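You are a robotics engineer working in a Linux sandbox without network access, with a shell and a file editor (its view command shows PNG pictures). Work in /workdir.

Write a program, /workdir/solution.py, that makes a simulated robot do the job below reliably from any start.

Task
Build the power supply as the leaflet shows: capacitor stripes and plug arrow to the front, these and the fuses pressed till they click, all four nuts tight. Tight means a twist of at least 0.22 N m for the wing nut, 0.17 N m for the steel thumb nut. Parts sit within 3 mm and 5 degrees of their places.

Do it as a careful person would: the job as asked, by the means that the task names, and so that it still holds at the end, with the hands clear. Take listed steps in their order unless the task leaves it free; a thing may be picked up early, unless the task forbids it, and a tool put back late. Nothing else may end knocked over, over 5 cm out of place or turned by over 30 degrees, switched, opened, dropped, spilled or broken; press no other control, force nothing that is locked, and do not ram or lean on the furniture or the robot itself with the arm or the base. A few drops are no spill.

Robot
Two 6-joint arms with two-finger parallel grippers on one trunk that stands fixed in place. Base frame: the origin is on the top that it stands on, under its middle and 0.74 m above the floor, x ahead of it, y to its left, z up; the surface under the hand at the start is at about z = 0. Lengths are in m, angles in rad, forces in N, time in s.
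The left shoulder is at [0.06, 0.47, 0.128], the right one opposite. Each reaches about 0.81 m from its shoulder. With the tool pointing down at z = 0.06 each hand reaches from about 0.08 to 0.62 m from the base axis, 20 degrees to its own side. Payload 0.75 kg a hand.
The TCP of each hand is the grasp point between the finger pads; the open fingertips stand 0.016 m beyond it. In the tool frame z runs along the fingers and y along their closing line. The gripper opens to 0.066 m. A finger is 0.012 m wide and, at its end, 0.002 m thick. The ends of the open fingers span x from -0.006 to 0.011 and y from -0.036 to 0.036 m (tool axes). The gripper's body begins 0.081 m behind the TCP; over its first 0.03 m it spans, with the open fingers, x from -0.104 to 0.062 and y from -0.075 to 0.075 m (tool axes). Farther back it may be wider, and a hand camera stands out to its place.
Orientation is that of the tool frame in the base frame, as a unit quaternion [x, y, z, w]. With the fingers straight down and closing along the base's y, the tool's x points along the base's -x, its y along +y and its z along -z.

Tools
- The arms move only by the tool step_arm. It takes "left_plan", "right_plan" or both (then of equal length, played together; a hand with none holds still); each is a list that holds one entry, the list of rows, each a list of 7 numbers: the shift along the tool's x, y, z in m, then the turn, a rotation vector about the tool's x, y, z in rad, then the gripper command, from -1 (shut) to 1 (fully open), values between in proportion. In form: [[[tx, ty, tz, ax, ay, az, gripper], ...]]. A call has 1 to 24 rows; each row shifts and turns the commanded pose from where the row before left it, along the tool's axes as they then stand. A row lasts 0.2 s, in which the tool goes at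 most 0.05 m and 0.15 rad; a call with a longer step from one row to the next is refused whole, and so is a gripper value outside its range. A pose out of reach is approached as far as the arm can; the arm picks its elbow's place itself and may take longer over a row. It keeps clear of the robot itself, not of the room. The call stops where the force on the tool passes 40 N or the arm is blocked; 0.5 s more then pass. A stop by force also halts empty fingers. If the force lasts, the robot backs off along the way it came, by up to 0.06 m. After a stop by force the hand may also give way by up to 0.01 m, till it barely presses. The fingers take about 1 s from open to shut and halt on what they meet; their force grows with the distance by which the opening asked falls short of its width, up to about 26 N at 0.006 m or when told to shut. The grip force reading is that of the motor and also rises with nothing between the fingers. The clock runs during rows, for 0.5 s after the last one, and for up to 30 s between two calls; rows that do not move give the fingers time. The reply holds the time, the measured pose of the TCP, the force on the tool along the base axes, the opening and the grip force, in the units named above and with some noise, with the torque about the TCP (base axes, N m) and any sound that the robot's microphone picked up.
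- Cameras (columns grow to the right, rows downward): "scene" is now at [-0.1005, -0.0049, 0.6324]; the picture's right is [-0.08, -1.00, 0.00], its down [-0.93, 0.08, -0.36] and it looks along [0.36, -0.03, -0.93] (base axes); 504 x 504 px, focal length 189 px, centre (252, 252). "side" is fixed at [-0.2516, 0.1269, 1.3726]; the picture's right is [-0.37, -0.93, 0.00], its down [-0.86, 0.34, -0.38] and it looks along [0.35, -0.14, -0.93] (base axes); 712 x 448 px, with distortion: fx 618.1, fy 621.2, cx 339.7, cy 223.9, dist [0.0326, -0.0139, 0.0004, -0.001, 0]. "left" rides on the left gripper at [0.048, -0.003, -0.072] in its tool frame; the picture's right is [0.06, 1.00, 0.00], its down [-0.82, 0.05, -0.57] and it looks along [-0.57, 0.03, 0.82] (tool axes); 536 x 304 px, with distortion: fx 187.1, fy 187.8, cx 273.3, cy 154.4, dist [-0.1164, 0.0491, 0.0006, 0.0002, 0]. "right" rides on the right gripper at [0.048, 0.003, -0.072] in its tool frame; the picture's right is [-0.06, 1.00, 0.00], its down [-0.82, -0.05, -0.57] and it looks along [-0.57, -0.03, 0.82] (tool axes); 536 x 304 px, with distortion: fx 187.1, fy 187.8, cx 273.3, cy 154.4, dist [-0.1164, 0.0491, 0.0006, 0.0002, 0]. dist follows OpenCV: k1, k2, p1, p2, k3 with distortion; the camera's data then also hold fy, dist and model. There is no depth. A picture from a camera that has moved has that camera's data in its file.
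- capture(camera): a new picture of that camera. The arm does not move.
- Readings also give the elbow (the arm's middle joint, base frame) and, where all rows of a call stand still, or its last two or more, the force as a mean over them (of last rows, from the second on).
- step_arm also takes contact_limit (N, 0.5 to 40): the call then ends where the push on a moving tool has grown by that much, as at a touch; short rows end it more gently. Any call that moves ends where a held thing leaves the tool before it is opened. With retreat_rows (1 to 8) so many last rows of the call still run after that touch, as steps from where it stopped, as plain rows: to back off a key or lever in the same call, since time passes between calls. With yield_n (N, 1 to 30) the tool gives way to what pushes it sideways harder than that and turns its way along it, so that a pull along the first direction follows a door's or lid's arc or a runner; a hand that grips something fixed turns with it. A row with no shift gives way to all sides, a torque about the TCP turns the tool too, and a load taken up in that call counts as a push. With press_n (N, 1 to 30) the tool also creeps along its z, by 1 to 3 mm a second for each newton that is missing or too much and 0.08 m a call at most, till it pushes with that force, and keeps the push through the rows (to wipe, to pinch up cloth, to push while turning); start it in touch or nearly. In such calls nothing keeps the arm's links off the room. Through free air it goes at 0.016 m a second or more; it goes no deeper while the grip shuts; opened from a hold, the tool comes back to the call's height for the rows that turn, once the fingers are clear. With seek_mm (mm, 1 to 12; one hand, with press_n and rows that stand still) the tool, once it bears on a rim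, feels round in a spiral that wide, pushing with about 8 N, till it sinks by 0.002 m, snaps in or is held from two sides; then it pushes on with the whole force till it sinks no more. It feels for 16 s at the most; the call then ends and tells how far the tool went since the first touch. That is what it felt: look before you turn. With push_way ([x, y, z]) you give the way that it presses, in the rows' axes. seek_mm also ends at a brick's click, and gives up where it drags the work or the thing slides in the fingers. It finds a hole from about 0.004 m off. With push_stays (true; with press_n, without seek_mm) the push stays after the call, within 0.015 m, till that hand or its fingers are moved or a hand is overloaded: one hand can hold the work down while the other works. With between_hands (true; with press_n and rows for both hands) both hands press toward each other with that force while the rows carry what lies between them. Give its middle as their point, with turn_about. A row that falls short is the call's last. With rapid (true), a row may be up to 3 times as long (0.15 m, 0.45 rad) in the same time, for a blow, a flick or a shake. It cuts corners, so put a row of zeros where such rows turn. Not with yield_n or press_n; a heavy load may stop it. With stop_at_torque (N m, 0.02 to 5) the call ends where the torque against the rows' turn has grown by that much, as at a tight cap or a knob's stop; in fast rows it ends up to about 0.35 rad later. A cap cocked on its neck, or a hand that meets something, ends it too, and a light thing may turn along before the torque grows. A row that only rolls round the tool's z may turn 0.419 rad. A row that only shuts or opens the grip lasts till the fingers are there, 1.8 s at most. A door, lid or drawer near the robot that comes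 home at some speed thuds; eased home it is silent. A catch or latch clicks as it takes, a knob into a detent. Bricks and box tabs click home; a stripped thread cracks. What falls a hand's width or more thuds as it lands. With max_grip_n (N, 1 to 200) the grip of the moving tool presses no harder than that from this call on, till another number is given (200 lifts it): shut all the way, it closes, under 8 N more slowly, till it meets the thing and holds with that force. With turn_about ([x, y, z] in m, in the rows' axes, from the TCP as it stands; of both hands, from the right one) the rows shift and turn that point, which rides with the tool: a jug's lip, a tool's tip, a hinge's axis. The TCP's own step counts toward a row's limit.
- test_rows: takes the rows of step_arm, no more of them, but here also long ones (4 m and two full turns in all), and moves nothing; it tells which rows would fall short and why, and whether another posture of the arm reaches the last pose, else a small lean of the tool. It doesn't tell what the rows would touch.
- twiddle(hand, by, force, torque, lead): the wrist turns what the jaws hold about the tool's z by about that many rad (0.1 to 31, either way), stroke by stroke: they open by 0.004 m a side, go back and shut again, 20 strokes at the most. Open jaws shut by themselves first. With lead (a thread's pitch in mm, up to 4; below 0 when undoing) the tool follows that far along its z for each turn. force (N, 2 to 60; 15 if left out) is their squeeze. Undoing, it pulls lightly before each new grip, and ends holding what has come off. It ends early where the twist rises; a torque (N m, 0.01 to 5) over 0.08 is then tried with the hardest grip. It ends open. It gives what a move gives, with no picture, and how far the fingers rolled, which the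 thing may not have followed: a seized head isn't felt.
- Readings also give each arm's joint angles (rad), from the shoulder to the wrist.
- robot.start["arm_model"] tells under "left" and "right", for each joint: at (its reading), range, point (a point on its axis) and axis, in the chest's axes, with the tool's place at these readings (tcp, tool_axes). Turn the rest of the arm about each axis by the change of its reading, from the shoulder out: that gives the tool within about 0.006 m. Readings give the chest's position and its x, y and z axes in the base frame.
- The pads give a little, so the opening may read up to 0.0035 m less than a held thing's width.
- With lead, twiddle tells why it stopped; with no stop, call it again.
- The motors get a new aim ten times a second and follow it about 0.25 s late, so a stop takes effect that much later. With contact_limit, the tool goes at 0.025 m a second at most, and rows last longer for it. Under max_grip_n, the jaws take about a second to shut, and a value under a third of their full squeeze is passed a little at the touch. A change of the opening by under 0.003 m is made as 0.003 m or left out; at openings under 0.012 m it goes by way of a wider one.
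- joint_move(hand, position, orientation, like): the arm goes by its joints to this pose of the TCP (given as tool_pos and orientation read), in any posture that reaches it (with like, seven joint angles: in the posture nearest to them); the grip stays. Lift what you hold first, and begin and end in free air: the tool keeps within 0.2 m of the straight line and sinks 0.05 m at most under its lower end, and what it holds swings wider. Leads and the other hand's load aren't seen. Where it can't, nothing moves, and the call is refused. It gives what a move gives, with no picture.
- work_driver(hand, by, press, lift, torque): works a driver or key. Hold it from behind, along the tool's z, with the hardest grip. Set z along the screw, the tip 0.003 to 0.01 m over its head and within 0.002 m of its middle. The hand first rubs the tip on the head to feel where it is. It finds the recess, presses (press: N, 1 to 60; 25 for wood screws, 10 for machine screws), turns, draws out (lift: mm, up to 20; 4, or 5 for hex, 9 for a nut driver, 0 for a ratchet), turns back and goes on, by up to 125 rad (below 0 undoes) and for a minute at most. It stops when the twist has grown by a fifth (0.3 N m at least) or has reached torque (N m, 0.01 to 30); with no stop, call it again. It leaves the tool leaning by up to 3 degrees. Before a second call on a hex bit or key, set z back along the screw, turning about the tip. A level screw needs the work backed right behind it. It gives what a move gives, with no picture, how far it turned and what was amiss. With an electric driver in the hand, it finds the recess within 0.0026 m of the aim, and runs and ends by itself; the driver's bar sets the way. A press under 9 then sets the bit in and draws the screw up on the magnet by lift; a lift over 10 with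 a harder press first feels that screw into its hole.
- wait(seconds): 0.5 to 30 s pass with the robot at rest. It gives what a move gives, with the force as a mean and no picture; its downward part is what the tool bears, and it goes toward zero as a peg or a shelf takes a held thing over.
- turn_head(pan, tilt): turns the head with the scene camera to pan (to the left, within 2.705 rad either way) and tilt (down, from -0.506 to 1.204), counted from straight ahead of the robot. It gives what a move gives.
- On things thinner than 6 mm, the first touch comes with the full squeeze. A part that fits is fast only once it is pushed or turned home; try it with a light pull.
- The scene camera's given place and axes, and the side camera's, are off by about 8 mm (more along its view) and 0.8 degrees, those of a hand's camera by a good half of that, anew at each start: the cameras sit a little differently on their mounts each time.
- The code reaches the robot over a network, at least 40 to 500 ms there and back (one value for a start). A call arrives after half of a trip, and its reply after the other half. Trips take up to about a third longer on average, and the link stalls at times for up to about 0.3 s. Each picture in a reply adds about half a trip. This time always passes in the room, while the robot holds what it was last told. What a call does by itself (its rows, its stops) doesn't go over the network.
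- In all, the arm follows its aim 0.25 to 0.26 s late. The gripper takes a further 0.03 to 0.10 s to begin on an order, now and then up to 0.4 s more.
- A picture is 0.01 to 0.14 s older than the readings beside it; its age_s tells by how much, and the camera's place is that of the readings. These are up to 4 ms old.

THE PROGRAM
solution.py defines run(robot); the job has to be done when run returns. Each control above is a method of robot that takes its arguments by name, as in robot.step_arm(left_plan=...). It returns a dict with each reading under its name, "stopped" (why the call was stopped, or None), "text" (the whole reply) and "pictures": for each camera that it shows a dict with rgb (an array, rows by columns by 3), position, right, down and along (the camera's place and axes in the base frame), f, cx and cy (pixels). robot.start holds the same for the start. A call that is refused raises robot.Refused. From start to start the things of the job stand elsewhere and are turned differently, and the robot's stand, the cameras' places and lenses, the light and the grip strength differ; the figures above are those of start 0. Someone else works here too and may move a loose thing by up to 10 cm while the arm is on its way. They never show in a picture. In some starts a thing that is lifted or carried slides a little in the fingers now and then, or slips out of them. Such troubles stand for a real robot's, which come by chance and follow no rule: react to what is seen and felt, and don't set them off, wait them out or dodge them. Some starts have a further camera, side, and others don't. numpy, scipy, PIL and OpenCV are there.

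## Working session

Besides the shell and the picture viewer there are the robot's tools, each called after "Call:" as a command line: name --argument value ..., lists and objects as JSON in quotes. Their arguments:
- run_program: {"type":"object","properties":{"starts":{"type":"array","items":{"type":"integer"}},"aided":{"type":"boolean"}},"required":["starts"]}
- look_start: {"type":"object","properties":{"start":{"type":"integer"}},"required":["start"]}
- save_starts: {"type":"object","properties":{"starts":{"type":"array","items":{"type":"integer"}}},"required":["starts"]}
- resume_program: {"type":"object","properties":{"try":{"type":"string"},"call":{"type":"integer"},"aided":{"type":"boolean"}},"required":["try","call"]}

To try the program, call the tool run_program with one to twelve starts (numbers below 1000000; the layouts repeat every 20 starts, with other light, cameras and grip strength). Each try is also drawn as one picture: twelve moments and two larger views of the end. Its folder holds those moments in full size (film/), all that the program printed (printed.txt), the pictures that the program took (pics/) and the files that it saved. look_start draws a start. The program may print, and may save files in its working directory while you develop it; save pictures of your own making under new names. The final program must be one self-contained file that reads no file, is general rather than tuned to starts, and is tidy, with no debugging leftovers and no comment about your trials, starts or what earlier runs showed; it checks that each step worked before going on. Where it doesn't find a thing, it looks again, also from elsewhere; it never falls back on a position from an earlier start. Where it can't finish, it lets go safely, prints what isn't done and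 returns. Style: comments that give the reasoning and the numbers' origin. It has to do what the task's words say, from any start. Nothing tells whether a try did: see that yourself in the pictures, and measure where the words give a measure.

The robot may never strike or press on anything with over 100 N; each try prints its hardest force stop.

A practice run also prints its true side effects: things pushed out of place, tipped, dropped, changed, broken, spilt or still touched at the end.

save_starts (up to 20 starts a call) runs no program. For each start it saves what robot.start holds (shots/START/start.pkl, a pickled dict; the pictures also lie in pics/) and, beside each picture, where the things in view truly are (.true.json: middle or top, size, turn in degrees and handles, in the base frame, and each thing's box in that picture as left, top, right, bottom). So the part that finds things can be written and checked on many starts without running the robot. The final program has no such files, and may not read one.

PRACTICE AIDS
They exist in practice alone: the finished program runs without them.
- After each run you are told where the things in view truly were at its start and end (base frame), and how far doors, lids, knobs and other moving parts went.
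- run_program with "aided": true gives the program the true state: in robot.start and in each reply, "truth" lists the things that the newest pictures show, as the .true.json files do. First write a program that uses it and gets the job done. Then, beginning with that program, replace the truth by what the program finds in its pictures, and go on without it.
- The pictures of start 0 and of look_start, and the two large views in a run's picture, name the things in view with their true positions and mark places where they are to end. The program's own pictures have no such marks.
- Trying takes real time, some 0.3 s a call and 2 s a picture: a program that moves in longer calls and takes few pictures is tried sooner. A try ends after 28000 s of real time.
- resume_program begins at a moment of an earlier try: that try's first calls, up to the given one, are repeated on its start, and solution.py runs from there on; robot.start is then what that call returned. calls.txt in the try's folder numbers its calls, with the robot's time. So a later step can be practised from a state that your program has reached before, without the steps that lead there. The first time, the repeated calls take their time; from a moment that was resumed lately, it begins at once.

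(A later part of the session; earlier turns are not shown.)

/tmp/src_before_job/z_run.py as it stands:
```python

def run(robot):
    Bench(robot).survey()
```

```bash
cd /workdir && cat src/h_hands.py
```

```text
# ---------------------------------------------------------------------------------------------
# Taking and carrying.
# ---------------------------------------------------------------------------------------------
JUST_PLACED = spread(0.6, 0.5, 0.01, 0.03)
JOLT = spread(0.3, 0.0, 0.0, 0.002)  # the chassis has some play in its corner brackets
ON_TARGET = np.array([1.4, 2.2, 2.0])  # how far open fingers may be off, along the tool's axes
# Places along the tool's x: the middles of the pads and of the fingertips, and as near to the
# wrist's axis as the pads still hold a nut.
MID_PAD, MID_TIP, NEAR_AXIS = 1.5, 2.2, 0.7
STOOP = 0.7  # rad; a lean by this, and one the other way by the rest of a right angle, leave 20 mm under the hand
EMPTY = 1.2  # an opening under this holds nothing: the thinnest parts measure 3 mm, and the pads give 1.3


def hand_points(opening):
    """Points under the gripper's rail, bracket and camera, and on the fingers, which grow toward their roots."""
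    points = [(x, y, -81) for x in (-25, 0, 25) for y in range(-75, 76, 25)]
    for x, z in ((-104, -115), (-100, -92), (-75, -88), (-50, -84), (50, -68), (62, -80), (62, -105)):
        points += [(x, y, z) for y in (-22, 0, 22)]
    for rise in (0, 4, 8, 14, 20, 28, 36, 44, 52, 70):
        for x in np.linspace(-2.5 - 0.38 * rise, 7 + 0.25 * rise, 4):
            for y in np.linspace(0, 2.5 + 0.47 * rise, 3) + opening / 2:
                points += [(x, y, TIP - rise), (x, -y, TIP - rise)]
    return np.array(points)


def spins(period):
    """The turns about z that leave a thing of this period as it was."""
    return np.arange(0, 2 * np.pi - 0.01, period or np.pi / 12)


def pinch(frame, angle, tips, ahead):
    """The upright tool with its fingertips so high over a frame's origin, which lies so far along the tool's x."""
    return pose(frame[:3, 3], turn(Z * angle)) @ pose((ahead, 0, tips + TIP), DOWN)


class Grip:
    """A way to take a thing: how deep, how far round its axis, and how far leaning about the pads' middle."""

    def __init__(self, kind, tips, spin, lean):
        self.kind, self.tips, self.spin, self.lean = kind, tips, spin, lean
        self.opening = min(kind.width + 14, 66)

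    def on(self, frame):
        """The tool's pose on a thing with this pose."""
        # A nut has to turn about the wrist's axis, and a fuse's cradle leaves just room for the fingertips.
        ahead = {WING_NUT: NEAR_AXIS, THUMB_NUT: NEAR_AXIS, FUSE: MID_TIP}.get(self.kind, MID_PAD)
        return spun(frame, self.spin) @ pose((self.tips + 4.5) * Z, turn(self.lean)) @ pinch(pose(), 0, -4.5, ahead)

    def alike(self, frame):
        """Of the poses in which the thing looks the same as in this one, the one that is square to the tool."""
        return frame if self.kind.period > np.pi else spun(frame, self.spin) @ pose(axes=turn(self.lean * X))


class Hands(Bench):
    """Finds, takes, carries and lets go. One arm works at a time, while the other keeps to its end of the tray."""

    def __init__(self, robot):
        super().__init__(robot)
        self.view, self.seen = None, {}  # its newest picture, and which things this shows where expected
        self.held = None
        self.span = 0.0  # the opening with which the held thing was taken
        self.vain = []  # the tool's poses at which the fingers have not got hold, since they last did
        self.stands = []  # (kind, pose) of all that was taken from a holder, which stays behind

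    def use_arm_at(self, point):
        arm = self.arms[int(carry(inverse(self.chassis.pose), point)[1] < 0)]
        if arm is not self.arm:
            self.park()
            self.arm = arm

    def park(self):
        self.travel(self.parking[self.arm], 66)

    def look(self):
        self.view = self.arm.look()
        self.seen = self.world.observe(self.view)
        TRACE('look', self, self.view, self.seen)

    def height_seen(self, thing, heights, lead=0.06):
        """By which of these heights a thing has to be raised to fit the newest picture, and how well it then does.

        In doubt it has stayed: another height has to score more by this lead.
        """
        frame = thing.where(self.view.joints)
        scores = self.world.matches(self.view, thing, [raised(frame, height) for height in heights])
        best = np.argmax(scores - lead * np.minimum(abs(heights) / 2, 1))
        TRACE('say', '  height', thing.kind.name, heights[best], scores[best], scores[np.argmin(abs(heights))])
        return heights[best], scores[best]

    def find(self, thing):
        """Looks for a lost thing from several sides: round its last place first, then all over the tray."""
        ends = [self.parking[arm][:3, 3] for arm in sorted(self.arms, key=lambda arm: arm is not self.arm)]
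        middle = self.chassis.pose[:3, 3]
        spots = [middle + share * (end - middle) for end in ends for share in (0.6, 1.0)]
        square = np.array([[1, 1], [1, -1], [-1, -1], [-1, 1]])
        for spot in spots if thing.last_place is None else [thing.last_place, *spots]:
            self.use_arm_at(spot)
            self.rise(110)
            self.arm.set_opening(66, wait=False)
            centre = np.array([np.clip(spot[0], middle[0] - 30, middle[0] + 30), spot[1], 0])
            views = [view for x, y, yaw in ((0, 50, -0.9), (-50, 0, 0), (50, 0, 0), (0, -50, 0.9))
                     for view in self.view_from(self.arm, centre + (x, y, 0), 110, yaw)]
            for view in views:
                self.world.observe(view)
            if views:
                where = views, thing.kind, spot[:2] + 120 * square
                guesses = *self.upright_guesses(*where), *self.tumbled_guesses(*where), *self.tipped_guesses(*where)
                self.search([thing], views, guesses)
            TRACE('say', 'FIND', thing.kind.name, thing.kind in RIGHTED and ('TIPPED', thing.kind.top), spot, thing.pose is not None and (thing.pose[:3, 3], turn_of(thing.pose[:3, :3]) * 57.3))
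            if thing.pose is not None:
                return
        raise Failed(f"the {thing.kind.name} was not found")

    def merit(self, tool, opening, without):
        """How good a pose is for the hand: first room for the fingers, then a wrist near its usual roll."""
        try:
            elbow, roll = self.arm.posture(tool)[[2, 5]]
            self.arm.posture(raised(tool, 50))
        except Failed:
            return -np.inf
        if elbow > 2.6:  # from 2.65 on, the robot holds the hand back from its own shoulder
            return -np.inf
        points = carry(tool, hand_points(opening))
        room = min(self.world.clearance(points, without), 8) - max(FLOOR - 1.5 - points[:, 2].min(), 0)
        return room - abs(heading(tool @ pose(axes=DOWN))) - 20 * max(abs(roll) - 2.6, 0)

    def go(self, *targets, step):
        """Moves through free air. A call that ends short with nothing in the way is taken up again."""
        for _ in range(3):
            if self.arm.move(*targets, step=step):
                return
            if self.arm.reply["stopped"]:
                raise Failed(f"the hand was {self.arm.reply['stopped']}")
        raise Failed("the hand fell short of its goal")

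    def rise(self, height):
        tool = self.arm.tool()
        if tool[2, 3] < height - 2:
            self.go(raised(tool, height - tool[2, 3]), step=15)

    def travel(self, target, opening=None):
        """Up, across and down, with hand and load over all that stands between."""
        start, held = self.arm.tool(), [self.held] if self.held else []
        points = np.vstack([hand_points(66), *(carry(t.pose, t.kind.edges[:, :3] * (1, 1, 0)) for t in held)])
        line = np.linspace(start[:3, 3], target[:3, 3], 2 + int(length(target[:2, 3] - start[:2, 3]) / 10))
        # The tallest loose part may have been moved since it was seen, so the way is never lower than that.
        height = FLOOR + CAPACITOR.top + 12 + points[:, 2].max()
        while height < 150 and min(self.world.clearance(points @ end[:3, :3].T + (x, y, height), held)
                                   for x, y, _ in line for end in (start, target)) < 12:
            height += 8
        self.rise(height)
        if opening:
            self.arm.set_opening(opening, wait=False)
        # The corner is given twice, so that the trailing arm doesn't cut it.
        self.go(*[raised(target, height - target[2, 3])] * (2 if target[2, 3] < height - 1 else 0), target, step=25)

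    def approach(self, target):
        """Brings the open fingers down to the pose that a function gives from the newest pictures.

        The joints stick too much for small corrections, so a miss is mended by coming down anew.
        """
        arm, bias = self.arm, np.zeros(3)
        for attempt in range(6):
            miss = (inverse(target()) @ arm.tool())[:3, 3]
            TRACE('say', '  approach', attempt, miss)
            if (abs(miss) < ON_TARGET * (1 + 0.15 * attempt * (attempt > 2))).all():
                return
            if attempt and miss[2] < -8 and arm.touches():
                break
            if attempt:
                bias -= np.clip(target()[:3, :3] @ miss / 2, -1, 1)
            goal = pose(bias) @ target()
            self.go(*[backed(goal, 8)] * (2 if miss[2] > -8 else 0), goal, step=4.5)
            self.look()
        raise Failed("the fingers did not get into place")

    def shut(self, kind):
        """Tells whether the fingers then span the kind's width, less what the pads give."""
        self.arm.set_opening(0)
        self.arm.relax()
        self.span = self.arm.opening
        return abs(self.span - (kind.width - 1.3)) < 2.4

    def write_off(self, thing, reason):
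        """Notes that a thing has to be looked for anew, and rather somewhere else.

        A mounted one counts as gone only if the fingers have shut on nothing.
        """
        if not thing.mounted or self.arm.opening < EMPTY:
            self.decoys.append(thing.pose[:3, 3])
            thing.lose()
        raise Failed(reason)

    def confirm(self, thing):
        """Makes sure by the newest picture that a loose thing is where it is thought to be.

        In dim light a part that is there may score 0.2, so less is asked where a search has found it again.
        """
        score = self.world.matches(self.view, thing, [thing.pose])[0]
        TRACE('say', '  confirm', self.seen[thing], score)
        if not (self.seen[thing] or thing.mounted or score > 0.25 - 0.12 * self.misses(thing.pose)):
            self.write_off(thing, f"the {thing.kind.name} is no longer where it was")

    def grip_merit(self, grip, thing):
        """A grip that has just failed counts less: something unknown may be in the fingers' way."""
        tool = grip.on(thing.pose)
        repeats = sum(length((tool - old)[:3, 3]) < 8 and abs(tool[:, 1] @ old[:, 1]) > 0.8 for old in self.vain)
        return self.merit(tool, grip.opening, [thing]) - 5 * repeats

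    def best_grip(self, thing, goal):
        """The grip that leaves most room for the hand, at the thing's goal too. It leans only where it has to."""
        kind = thing.kind
        on_holder = thing.last_place is None and thing.pose[2, 3] > FLOOR + kind.rests[0] - 2
        tips = kind.tips if on_holder else max(kind.tips, -kind.rests[-1] - 1)  # they just touch what it lies on

        def merit(grip):
            there = [self.merit(grip.on(spun(goal, spin)), kind.width + 6, [thing])
                     for spin in spins(kind.period)] if kind.period else [0]
            return max(there) + self.grip_merit(grip, thing) - 6 * (kind is CAPACITOR and abs(np.sin(grip.spin)) > 0.1)

        # A capacitor can be taken from any side, though best with its stripe clear of the fingers.
        sides = spins(0 if kind is CAPACITOR else kind.period and np.pi)
        # The pads stay flat on the thing in a lean about their closing line, or about a fuse's own axis.
        ways = (X, Y) if kind is FUSE else (Y,)
        for leans in [[0 * Z], *([size * way, -size * way] for way in ways for size in (0.1, 0.2, 0.3))]:
            grip = max((Grip(kind, tips, spin, lean) for spin in sides for lean in leans), key=merit)
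            if merit(grip) > -np.inf:
                TRACE('say', '  grip', grip.spin, grip.lean, merit(grip), self.arm.posture(grip.on(thing.pose))[2])
                return grip
        self.write_off(thing, f"the {kind.name} is out of reach")

    def pick(self, thing, grip):
        arm, kind, world = self.arm, thing.kind, self.world
        self.travel(backed(grip.on(thing.pose), kind.top - grip.tips + 20), grip.opening)
        self.look()
        self.confirm(thing)
        self.vain.append(grip.on(thing.pose))
        self.approach(lambda: grip.on(thing.pose))
        self.confirm(thing)
        if not self.shut(kind):
            self.write_off(thing, f"the fingers missed the {kind.name}")
        self.vain.clear()
        if kind is SPACER or len(kind.rests) > 1:
            self.stands.append((kind, thing.pose))

        # The fingers centre what they take, and square it if it has flat sides; a picture tells the rest.
        held = inverse(arm.tool()) @ grip.alike(thing.pose)
        held[1, 3] = 0
        squared = kind in (BOARD, PLUG, FUSE)
        if squared:
            held = spun(held, wrapped(heading(held), np.pi))
        tilt = max(0.005, *np.sqrt(np.diag(world.cov)[thing.slot][3:5]))
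        world.put(thing, held, np.array([0.5, 0.2, 0.1, tilt, tilt, 0.01 if squared else 0.07]), arm)
        self.held, thing.mounted = thing, False
        self.look()
        world.measure(self.view, thing)
        TRACE('say', '  taken', self.span, held[:3, 3], thing.pose[:3, 3])
        arm.push = -3.0 if kind is TRANSFORMER else 0.0  # its weight
        self.go(raised(arm.tool(), 25), step=4)
        self.check_hold()
        world.doubt(thing, spread(0.1, 0.2, 0.004, 0.005))
        world.measure(self.view, thing)
        TRACE('say', '  lifted', arm.opening, thing.pose[:3, 3], turn_of(held[:3, :3].T @ thing.pose[:3, :3]) * 57.3)

    def check_grip(self):
        if abs(self.arm.opening - self.span) > 1.8:
            raise Failed(f"the {self.held.kind.name} slipped")

    def check_hold(self):
        """Makes sure that the thing is still held, and sees how it has slid in the fingers."""
        thing = self.held
        self.check_grip()
        self.look()
        tips = thing.pose[2, 3] - TIP
        overlap = thing.kind.solids[-1, [2, 5]].sum() - tips  # of the fingers with the solid that they span
        heights = np.arange(max(5, tips // 2), min(1.5 - overlap, -1), -0.5)
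        # Thin steel and glass show so faintly in the fingers that by chance a wrong height leads by up to 0.12.
        rise, score = self.height_seen(thing, heights, 0.16 if thing.kind in (WING_NUT, FUSE) else 0.06)
        if score > 0.15 and abs(rise) > 0.7:
            thing.pose = raised(thing.pose, -rise)
        if thing.kind is CAPACITOR:  # it can twist as well, and neither the pads nor its ring square it
            self.world.doubt(thing, spread(0.05, 0.5, 0.002, 0.12))
            self.world.measure(self.view, thing)
            TRACE('say', '  twist', heading(thing.pose) * 57.3, thing.pose[:3, 3])

    def comes_up(self):
        """Tries the held thing with a light pull, about 10 N. If it is fast, the hand comes back down."""
        start = self.arm.tool()
        self.arm.move(raised(start, 6), step=2.5)
        fast = self.arm.tugs()
        TRACE('say', '  pull', self.arm.force[2], self.arm.tool()[2, 3] - start[2, 3])
        if fast:
            self.arm.move(start, step=2.5)
            self.world.jolt(JOLT)
        return not fast

    def let_go(self, frame):
        """Opens by little, since neighbours are near, and backs off upward."""
        arm, thing = self.arm, self.held
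        self.world.put(thing, frame, JUST_PLACED)
        self.held, arm.push = None, 0.0
        arm.set_opening(arm.opening + 8.5)
        self.go(raised(arm.tool(), frame[2, 3] + thing.kind.top + 16 + TIP - arm.tool()[2, 3]), step=6)

    def step_down(self, target, height, end, stride):
        """One step toward a pose, from so high over it to 2.5 mm under the end. False if something is in the way.

        The arm yields 1 mm to some 1.3 to 3 N, so a short step only touches what it meets.
        """
        start, goal = self.arm.tool()[2, 3], max(height - stride, end - 2.5)
        self.arm.move(raised(target, goal), step=stride / 2.4)
        return start - self.arm.tool()[2, 3] > 0.4 * (height - goal) or not self.arm.touches()

    def touch_down(self, target):
        """Down toward a pose till something is met, or to just under it."""
        for _ in range(12):
            height = self.arm.tool()[2, 3] - target[2, 3]
            if height < -1.5 or not self.step_down(target, height, -1.5, 4):
                return

    def free_spot(self):
        """Where the held thing can be laid down: the board on its stand, all else on bare floor near by."""
        thing, here = self.held, self.held.where()
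        if thing.kind is BOARD:
            return next(frame for kind, frame in self.stands if kind is BOARD)
        outline = self.tray.astype(np.float32)

        def merit(spot):
            room = min(cv2.pointPolygonTest(outline, tuple(spot), True) - 15,
                       length(spot - self.arm.points[1, :2]) - 190,  # nearer the shoulder, the elbow is at its end
                       self.world.clearance(np.array([[*spot, FLOOR + 10]]), [thing]),
                       *(length(spot - frame[:2, 3]) - kind.radius for kind, frame in self.stands))
            return min(room - thing.kind.radius, 14) - length(spot - here[:2, 3]) / 50

        def ease(frame):
            tools = [frame @ inverse(thing.pose)]
            if thing.kind in RIGHTED:  # it will be taken again, for its next quarter turn
                tools.append(Grip(thing.kind, thing.kind.tips, 0, STOOP * Y).on(frame))
            return merit(frame[:2, 3]) + 2 * min(self.merit(tool, thing.kind.width + 14, [thing]) for tool in tools)

        side = np.sign(self.parking[self.arm][1, 3] - self.chassis.pose[1, 3])
        spots = carry(self.chassis.pose, [(x, side * y, 0) for x in range(-96, 97, 8) for y in range(140, 380, 8)])
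        spots = sorted(spots[:, :2], key=merit, reverse=True)[:160:10]
        return max((pose((*spot, FLOOR + thing.kind.rests[-1]), turn(Z * spin))
                    for spot in spots for spin in spins(np.pi / 6)), key=ease)

    def lay_down(self):
        target = self.free_spot() @ inverse(self.held.pose)
        self.go(raised(self.arm.tool(), 10), step=4)
        self.travel(raised(target, 25))
        self.touch_down(target)
        TRACE('say', '  laid', self.held.where()[:3, 3], turn_of(self.held.where()[:3, :3]) * 57.3, self.merit(target, 30, [self.held]), self.arm.joints, self.arm.force)

    def turn_up(self, thing):
        """Gives a tipped part a quarter turn: the hand takes it leaning one way, and lays it down leaning the other.

        From where the leaning hand has no room, the part is only moved away.
        """
        kind = thing.kind
        grips = [Grip(kind, kind.tips, spin, STOOP * Y) for spin in spins(kind.period)]
        grip = max(grips, key=lambda grip: self.grip_merit(grip, thing))
        TRACE('say', 'TURN UP', self.grip_merit(grip, thing), grip.spin)
        if self.grip_merit(grip, thing) > 1:
            self.pick(thing, grip)
            thing.kind = RIGHTED[kind]
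            thing.pose = thing.pose @ pose(kind.top / 2 * Z, turn(Y * np.pi / 2)) @ pose(-thing.kind.top / 2 * Z)
        else:
            self.pick(thing, self.best_grip(thing, thing.pose))
        self.lay_down()
        self.let_go(thing.where())
        thing.lose()

    def free_hand(self):
        """After a mishap: lays down what the fingers still hold, and takes them out of the way."""
        arm, thing = self.arm, self.held
        arm.relax(rest=5)  # fingers that have lost their thing take a second to meet
        TRACE('say', 'free hand', arm.opening)
        if thing and arm.opening > EMPTY:
            if self.comes_up():  # what is stuck is left there, or the chassis would come along
                self.lay_down()
            self.let_go(thing.where())
        else:
            arm.set_opening(arm.opening + 10)
        if thing:
            self.held = None
            thing.lose()
        self.rise(110)
```

```bash
cd /workdir && cat src/i_job.py src/z_run.py
```

```text
# ---------------------------------------------------------------------------------------------
# The job.
# ---------------------------------------------------------------------------------------------
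class Seat:
    """A part's place on the chassis or the board. Its entry is the height over it at which the two first meet."""

    def __init__(self, kind, base, place, entry, angle=0.0):
        self.kind, self.base, self.place, self.entry = kind, base, pose(place, turn(Z * angle)), entry


def leaflet():
    """All seats, in the leaflet's order. The heights are the thicknesses of the parts below, added up."""
    studs = [(x, y + BOARD_PLACE[1], top) for (x, y), top in zip(CORNERS, STUD_TOPS)]
    on_board = BOARD_PLACE[2] + BOARD_TOP
    return [
        *(Seat(kind, CHASSIS, (x, y, z), BOLT_TOP - z)
          for kind, z in ((PAD, 0), (TRANSFORMER, 3), (DISC, 30.6), (WING_NUT, 33.7)) for x, y in BOLTS),
        *(Seat(SPACER, CHASSIS, (x, y, 0), top) for x, y, top in studs),
        Seat(BOARD, CHASSIS, BOARD_PLACE, max(STUD_TOPS) - BOARD_PLACE[2]),
        *(Seat(THUMB_NUT, CHASSIS, (x, y, on_board), top - on_board) for x, y, top in studs[:2]),
        *(Seat(FUSE, BOARD, (x, y, 9), 6, np.pi / 2) for x, y in FUSE_CLIPS),
        *(Seat(CAPACITOR, BOARD, (x, y, BOARD_TOP), 4.5) for x, y in CAPACITOR_RINGS),
        Seat(PLUG, BOARD, (*PLUG_SOCKET, BOARD_TOP), 7)]


SKEW = np.radians(5)  # allowed by the task
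TIGHT = {WING_NUT: 0.22, THUMB_NUT: 0.17}  # N m, from the task
# The turn after which a nut offers the same grip again (two wings, ten flats), and the opening
# with which the fingers pass round it.
REGRIP = {WING_NUT: (np.pi, 44), THUMB_NUT: (np.pi / 5, 33)}
STROKE = (-2.85, 1.6)  # rad; the wrist's range is 3.05 either way, and the rest is kept for tightening
RUN_DOWN = 38.0  # rad; either nut takes six turns from the thread's start to its seat
SNUG = 0.12  # N m; three times what the wrist's friction reads
# How high a push fit stands over its seat before the click, and from where down it is surely in its guide.
PUSH_FITS = {FUSE: (3.0, 4.8), CAPACITOR: (1.1, 3.2), PLUG: (1.5, 5.9)}


class Job(Hands):
    """Mounts the parts one by one."""

    def __init__(self, robot):
        super().__init__(robot)
        self.seats = leaflet()  # those still empty; the first is being worked on
        self.spin = 0.0  # which of its like ways round the held part is to go in

    def build(self):
        self.survey()
        while self.seats:
            self.mount(next(t for t in self.world.things if t.kind is self.seats[0].kind and not t.mounted))
            self.seats.pop(0)

    def mount(self, thing):
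        """Takes a part to its seat and makes it fast; after a mishap, begins again from where the part then is."""
        fit = self.start_nut if thing.kind in TIGHT else self.press_in if thing.kind in PUSH_FITS else self.slip_on
        fitted = False
        TRACE('say', '=====', thing.kind.name)
        for _ in range(8):
            if thing.pose is None:
                self.find(thing)
            try:
                if not fitted:
                    self.use_arm_at(thing.pose[:3, 3])
                    if thing.kind in RIGHTED:
                        self.turn_up(thing)
                        continue
                    self.pick(thing, self.best_grip(thing, self.seat()))
                    fit(thing)
                    fitted = True
                if thing.kind in TIGHT:
                    self.screw_down(thing)
                return
            except Failed as mishap:
                print(f"Trying again: {mishap}")
                TRACE('say', 'MISHAP', mishap)
                self.recover()
        raise Failed(f"the {thing.kind.name} could not be fitted")

    def recover(self):
        try:
            self.free_hand()
        except Failed:  # the thing may slip out while it is being laid down
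            self.free_hand()

    # Bringing a part to its seat

    def base(self):
        return next(thing for thing in self.world.things if thing.kind is self.seats[0].base)

    def seat(self):
        return self.base().pose @ self.seats[0].place

    def target(self, height=0.0):
        """The tool's pose with the held part so high over its seat."""
        return raised(spun(self.seat(), self.spin), height) @ inverse(self.held.pose)

    def offset(self):
        """Where the held part is, counted from its seat."""
        return self.held.where()[:3, 3] - self.seat()[:3, 3]

    def skew(self, thing):
        """How far a part is turned from its seat."""
        return abs(heading(inverse(spun(self.seat(), self.spin)) @ thing.where()))

    def bring(self, thing):
        """Carries the held part to just over its entry."""
        arm, entry = self.arm, self.seats[0].entry

        def merit(spin):
            tool = spun(self.seat(), spin) @ inverse(thing.pose)
            if thing.kind in TIGHT:  # wound back, for a long first stroke
                return -abs(arm.clockwise * wrapped(arm.solve(tool, arm.joints)[5]) - STROKE[0] - 0.1)
            return self.merit(tool, thing.kind.width + 6, [thing, self.base()])

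        self.spin = max(spins(0 if thing.kind in TIGHT else thing.kind.period), key=merit)
        arm.clicked = False
        self.travel(self.target(entry + 20))
        self.check_hold()
        if self.seen[self.base()] is False and thing.kind is not BOARD:  # the board hides what is under it
            self.world.jolt(12 * JOLT)  # something may have pushed the chassis
            self.look()
            TRACE('say', '  BASE NOT SEEN', self.seen[self.base()])
        self.go(self.target(entry + 4), step=3)
        self.check_hold()
        TRACE('say', '  over', self.seen[self.base()], self.offset())

    def lower(self, end, enough, within=np.inf):
        """Lowers the held part to so high over its seat; a click, or a stall under the second height, counts as well.

        The joints stop with half a mm of scatter, which is about the play. So a part that stalls,
        or ends farther aside than it may, is lifted and comes down again: first against its
        miss, then also on a spiral round the aim, in case that is off.
        """
        entry, bias = self.seats[0].entry, np.zeros(3)
        for attempt in range(14):
            aside = 0.45 * np.sqrt(max(attempt - 2, 0)) * turn(Z * 2.4 * attempt) @ X
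            for _ in range(20):
                height = self.offset()[2]
                # Past the threads' starts and steps, in the top 11 mm, the strides are longer.
                sank = self.step_down(pose(bias + aside) @ self.target(), height, end, 4 if height > entry - 11 else 8)
                TRACE('say', '  lower', attempt, self.offset(), self.arm.force.round(), '' if sank else 'STALL')
                self.check_grip()
                if not sank or self.offset()[2] < end + 1:
                    break
            miss = self.offset() - aside
            if self.arm.clicked or miss[2] < enough and abs(miss[:2]).max() < within + 0.1 * attempt:
                return
            bias[:2] -= np.clip(miss[:2] / 2, -0.6, 0.6)
            self.lift(5)
        raise Failed(f"the {self.held.kind.name} did not go down to its seat")

    def lift(self, height):
        self.arm.move(self.target(min(self.offset()[2], self.seats[0].entry + 1) + height), step=2.5)
        self.world.jolt(JOLT / 2)
        self.check_hold()

    def leave(self, thing, height=0.0):
        """Lets go of the part at its seat, and looks that it has neither jammed nor come up with the fingers."""
        self.let_go(raised(spun(self.seat(), self.spin), height))
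        thing.mounted = True
        self.world.jolt(JOLT)
        self.look()
        frames = [raised(thing.pose, rise) for rise in np.arange(-2, self.seats[0].entry + 3)]
        scores = self.world.matches(self.view, thing, frames)
        TRACE('say', '  left', self.seen.get(thing), scores[:5].max(), scores[5:].max(), (inverse(self.seat()) @ thing.pose)[:3, 3])
        if scores[5:].max() > scores[:5].max() + 0.2:  # by chance, a wrong height leads by 0.1 at the most
            thing.pose = frames[scores.argmax()]
            raise Failed(f"the {thing.kind.name} did not stay down")

    def slip_on(self, thing):
        """Threads a part on its bolt or studs. The thin ones slide down the last mm, where the fingertips end."""
        self.bring(thing)
        under = TIP - thing.pose[2, 3]
        end = under + 1.5 if under > -1.5 else 0
        self.lower(end, end + 2.5)
        self.leave(thing)

    # Push fits

    def bear(self, target, forces):
        """Pushes down toward a pose, harder each time, till it clicks or the hand slides past the pose."""
        arm = self.arm
        for force in forces:
            if arm.clicked or arm.tool()[2, 3] < target[2, 3] - 2:
                break
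            arm.push = force
            arm.move(raised(target, arm.tool()[2, 3] - target[2, 3] - 1), rest=2)
            TRACE('say', '  bear', arm.push, (arm.tool() - target)[:3, 3], arm.force.round())
        arm.relax()

    def press_in(self, thing):
        """Pushes a part home in the fingers and, if it slides in these before it clicks, with their tips."""
        arm, kind = self.arm, thing.kind
        proud, guided = PUSH_FITS[kind]
        self.bring(thing)
        for _ in range(4):
            # The clips' end stops leave a fuse little play, and it tilts in the fingers rather than stall.
            self.lower(proud, guided, 0.6 if kind is FUSE else np.inf)
            if kind is CAPACITOR:  # after its click it can't be turned, so its stripe gets a last look
                self.check_hold()
                if self.skew(thing) > SKEW / 2:
                    self.lift(3)
                    continue
            self.bear(self.target(), (7, 12) if kind is FUSE else (10, 15, 20, 25))  # a fuse slides at 12 N
            if arm.clicked or kind is FUSE:
                break
            self.check_hold()
            if self.offset()[2] < proud + 2:
                break
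            self.lift(6)
        else:
            raise Failed(f"the {kind.name} did not go into its socket")
        self.leave(thing, 0 if arm.clicked else proud)
        if not arm.clicked:
            arm.set_opening(0)
            top = pinch(self.seat(), heading(arm.tool()) + np.pi, kind.top + 0.5, MID_TIP)
            for forces in ((16, 23, 30), (22, 29, 35)):  # the task's push fits take 25 N at the most
                self.go(raised(top, proud + 3), step=4)
                self.touch_down(top)
                self.bear(top, forces)
                self.go(raised(top, 15), step=5)
                if arm.clicked:
                    self.world.put(thing, spun(self.seat(), self.spin), JUST_PLACED)
                    return
            # It may have jammed aslant, so it is taken out, to be laid down and taken anew.
            self.world.doubt(thing, JUST_FOUND)
            self.pick(thing, self.best_grip(thing, self.seat()))
            raise Failed(f"the {kind.name} did not click")

    # Nuts

    def start_nut(self, nut):
        """Sets a nut on its thread and gives it a first stroke under a light push."""
        arm = self.arm
        self.bring(nut)
        for _ in range(4):
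            # It rests on the thread's start (4.9 or 6.1 mm up) or on the chamfer (6.9), give or take 1.3.
            self.lower(-3, 8.2)
            arm.move(self.target(self.offset()[2] - 2))
            start = arm.wound()
            free = arm.roll(STROKE[1] - start, stop_at_torque=SNUG)
            TRACE('say', '  first stroke', free, self.offset(), arm.torque[2], arm.opening, arm.force.round())
            self.check_grip()
            # It has caught if it is now well under the chamfer; in doubt, a pull tells.
            if free and (self.offset()[2] < 6.0 or not self.comes_up()):
                self.world.put(nut, raised(self.seat(), self.offset()[2]), JUST_PLACED)
                self.held, nut.mounted = None, True
                return
            arm.roll(start - arm.wound())
            self.lift(6)
        raise Failed(f"the {nut.kind.name} did not catch its thread")

    def regrip(self, nut, limit, ahead, height=0.0):
        """Lets go of the nut, which is so high over its seat, rolls back toward that limit and takes it again."""
        arm = self.arm
        period, opening = REGRIP[nut.kind]
        back = max((arm.wound() - limit) // period, 0) * period
        for _ in range(4):
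            arm.set_opening(opening)
            arm.roll(-back)
            self.world.jolt(JOLT / 2)
            angle = heading(arm.tool()) + np.pi
            self.approach(lambda: pinch(self.seat(), angle, height + 3.5, ahead))
            if self.shut(nut.kind):
                return
            TRACE('say', '  MISGRIP', self.span)
            back = 0.8 * np.sign(arm.wound() + 1.5)  # it met the wings
        raise Failed(f"the fingers found no hold on the {nut.kind.name}")

    def is_down(self, nut):
        """Whether a picture shows the nut in the fingers on its seat."""
        nut.pose = pose(self.seat()[:3, 3], turn(Z * heading(self.arm.tool())))
        self.look()
        return self.height_seen(nut, np.arange(-1, 7, 0.5))[0] < 2.5

    def screw_down(self, nut):
        """Runs a nut down stroke by stroke, and tightens it."""
        arm, turned, idle = self.arm, STROKE[1] - STROKE[0], [0.04]
        # The twist aimed at is well over the one asked for; it is lowered only if the grip can't bear it.
        margins = [1.45, 1.3, 1.2, 1.12]
        arm.relax()
        for _ in range(24):
            # The fingertips keep clear of the seat while they can; the finer thread sinks 1 mm in 8 rad.
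            self.regrip(nut, STROKE[0], 1.0, np.clip((RUN_DOWN - turned) / 8, 0, 1.5))
            start = arm.wound()
            free = arm.roll(STROKE[1] - start, stop_at_torque=SNUG)
            turned += arm.wound() - start
            TRACE('say', '  stroke', turned, free, carry(inverse(arm.tool()), self.seat()[:3, 3]), arm.torque[2], self.span, arm.opening, arm.force.round())
            if free:
                idle.append(arm.torque[2])
            elif self.is_down(nut) or turned > 0.85 * RUN_DOWN:
                self.regrip(nut, 0.0, 2.2)  # nearer the pads' edge, the twist would squeeze the nut out
                if self.tighten(np.clip(np.median(idle), 0.03, 0.1) + margins.pop(0) * TIGHT[nut.kind]):
                    arm.set_opening(REGRIP[nut.kind][1])
                    self.go(raised(arm.tool(), 30), step=6)
                    self.world.jolt(2 * JOLT)
                    self.look()
                    return
                if not margins:
                    break
        raise Failed(f"the {nut.kind.name} did not come tight")

    def tighten(self, twist):
        """Turns on in small steps till the wrist reads this twist. False if the grip gives way first.

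        The seat takes up some 0.05 N m per step. A wing nut's hub slips at about 0.15 N m, and
        half a rad later the fingers bear on the wings.
        """
        arm = self.arm
        for _ in range(17):
            arm.roll(0.08, rest=1)
            readings = [arm.torque[2]]
            while len(readings) < 3 and np.mean(readings) > twist - 0.02:  # one reading is off by 0.025 N m
                arm.send([], rest=1)
                readings.append(arm.torque[2])
            TRACE('say', '  tighten', twist, np.array(readings), arm.opening, carry(inverse(arm.tool()), self.seat()[:3, 3]))
            if abs(arm.opening - self.span) > 1.6:
                break
            if np.mean(readings) > twist:
                return True
        return False


def run(robot):
    job = Job(robot)
    try:
        job.build()
        job.park()
        print("The power supply is built.")
    except (Failed, robot.Refused) as reason:
        print(f"Stopped: {reason}. Not done: {', '.join(seat.kind.name for seat in job.seats) or 'parking the hands'}.")
        TRACE('say', 'STOPPED', traceback.format_exc())
        if job.chassis.pose is not None:
            try:
                job.recover()
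                job.park()
            except (Failed, robot.Refused) as further:
                print(f"The hand stays where it is: {further}.")
```

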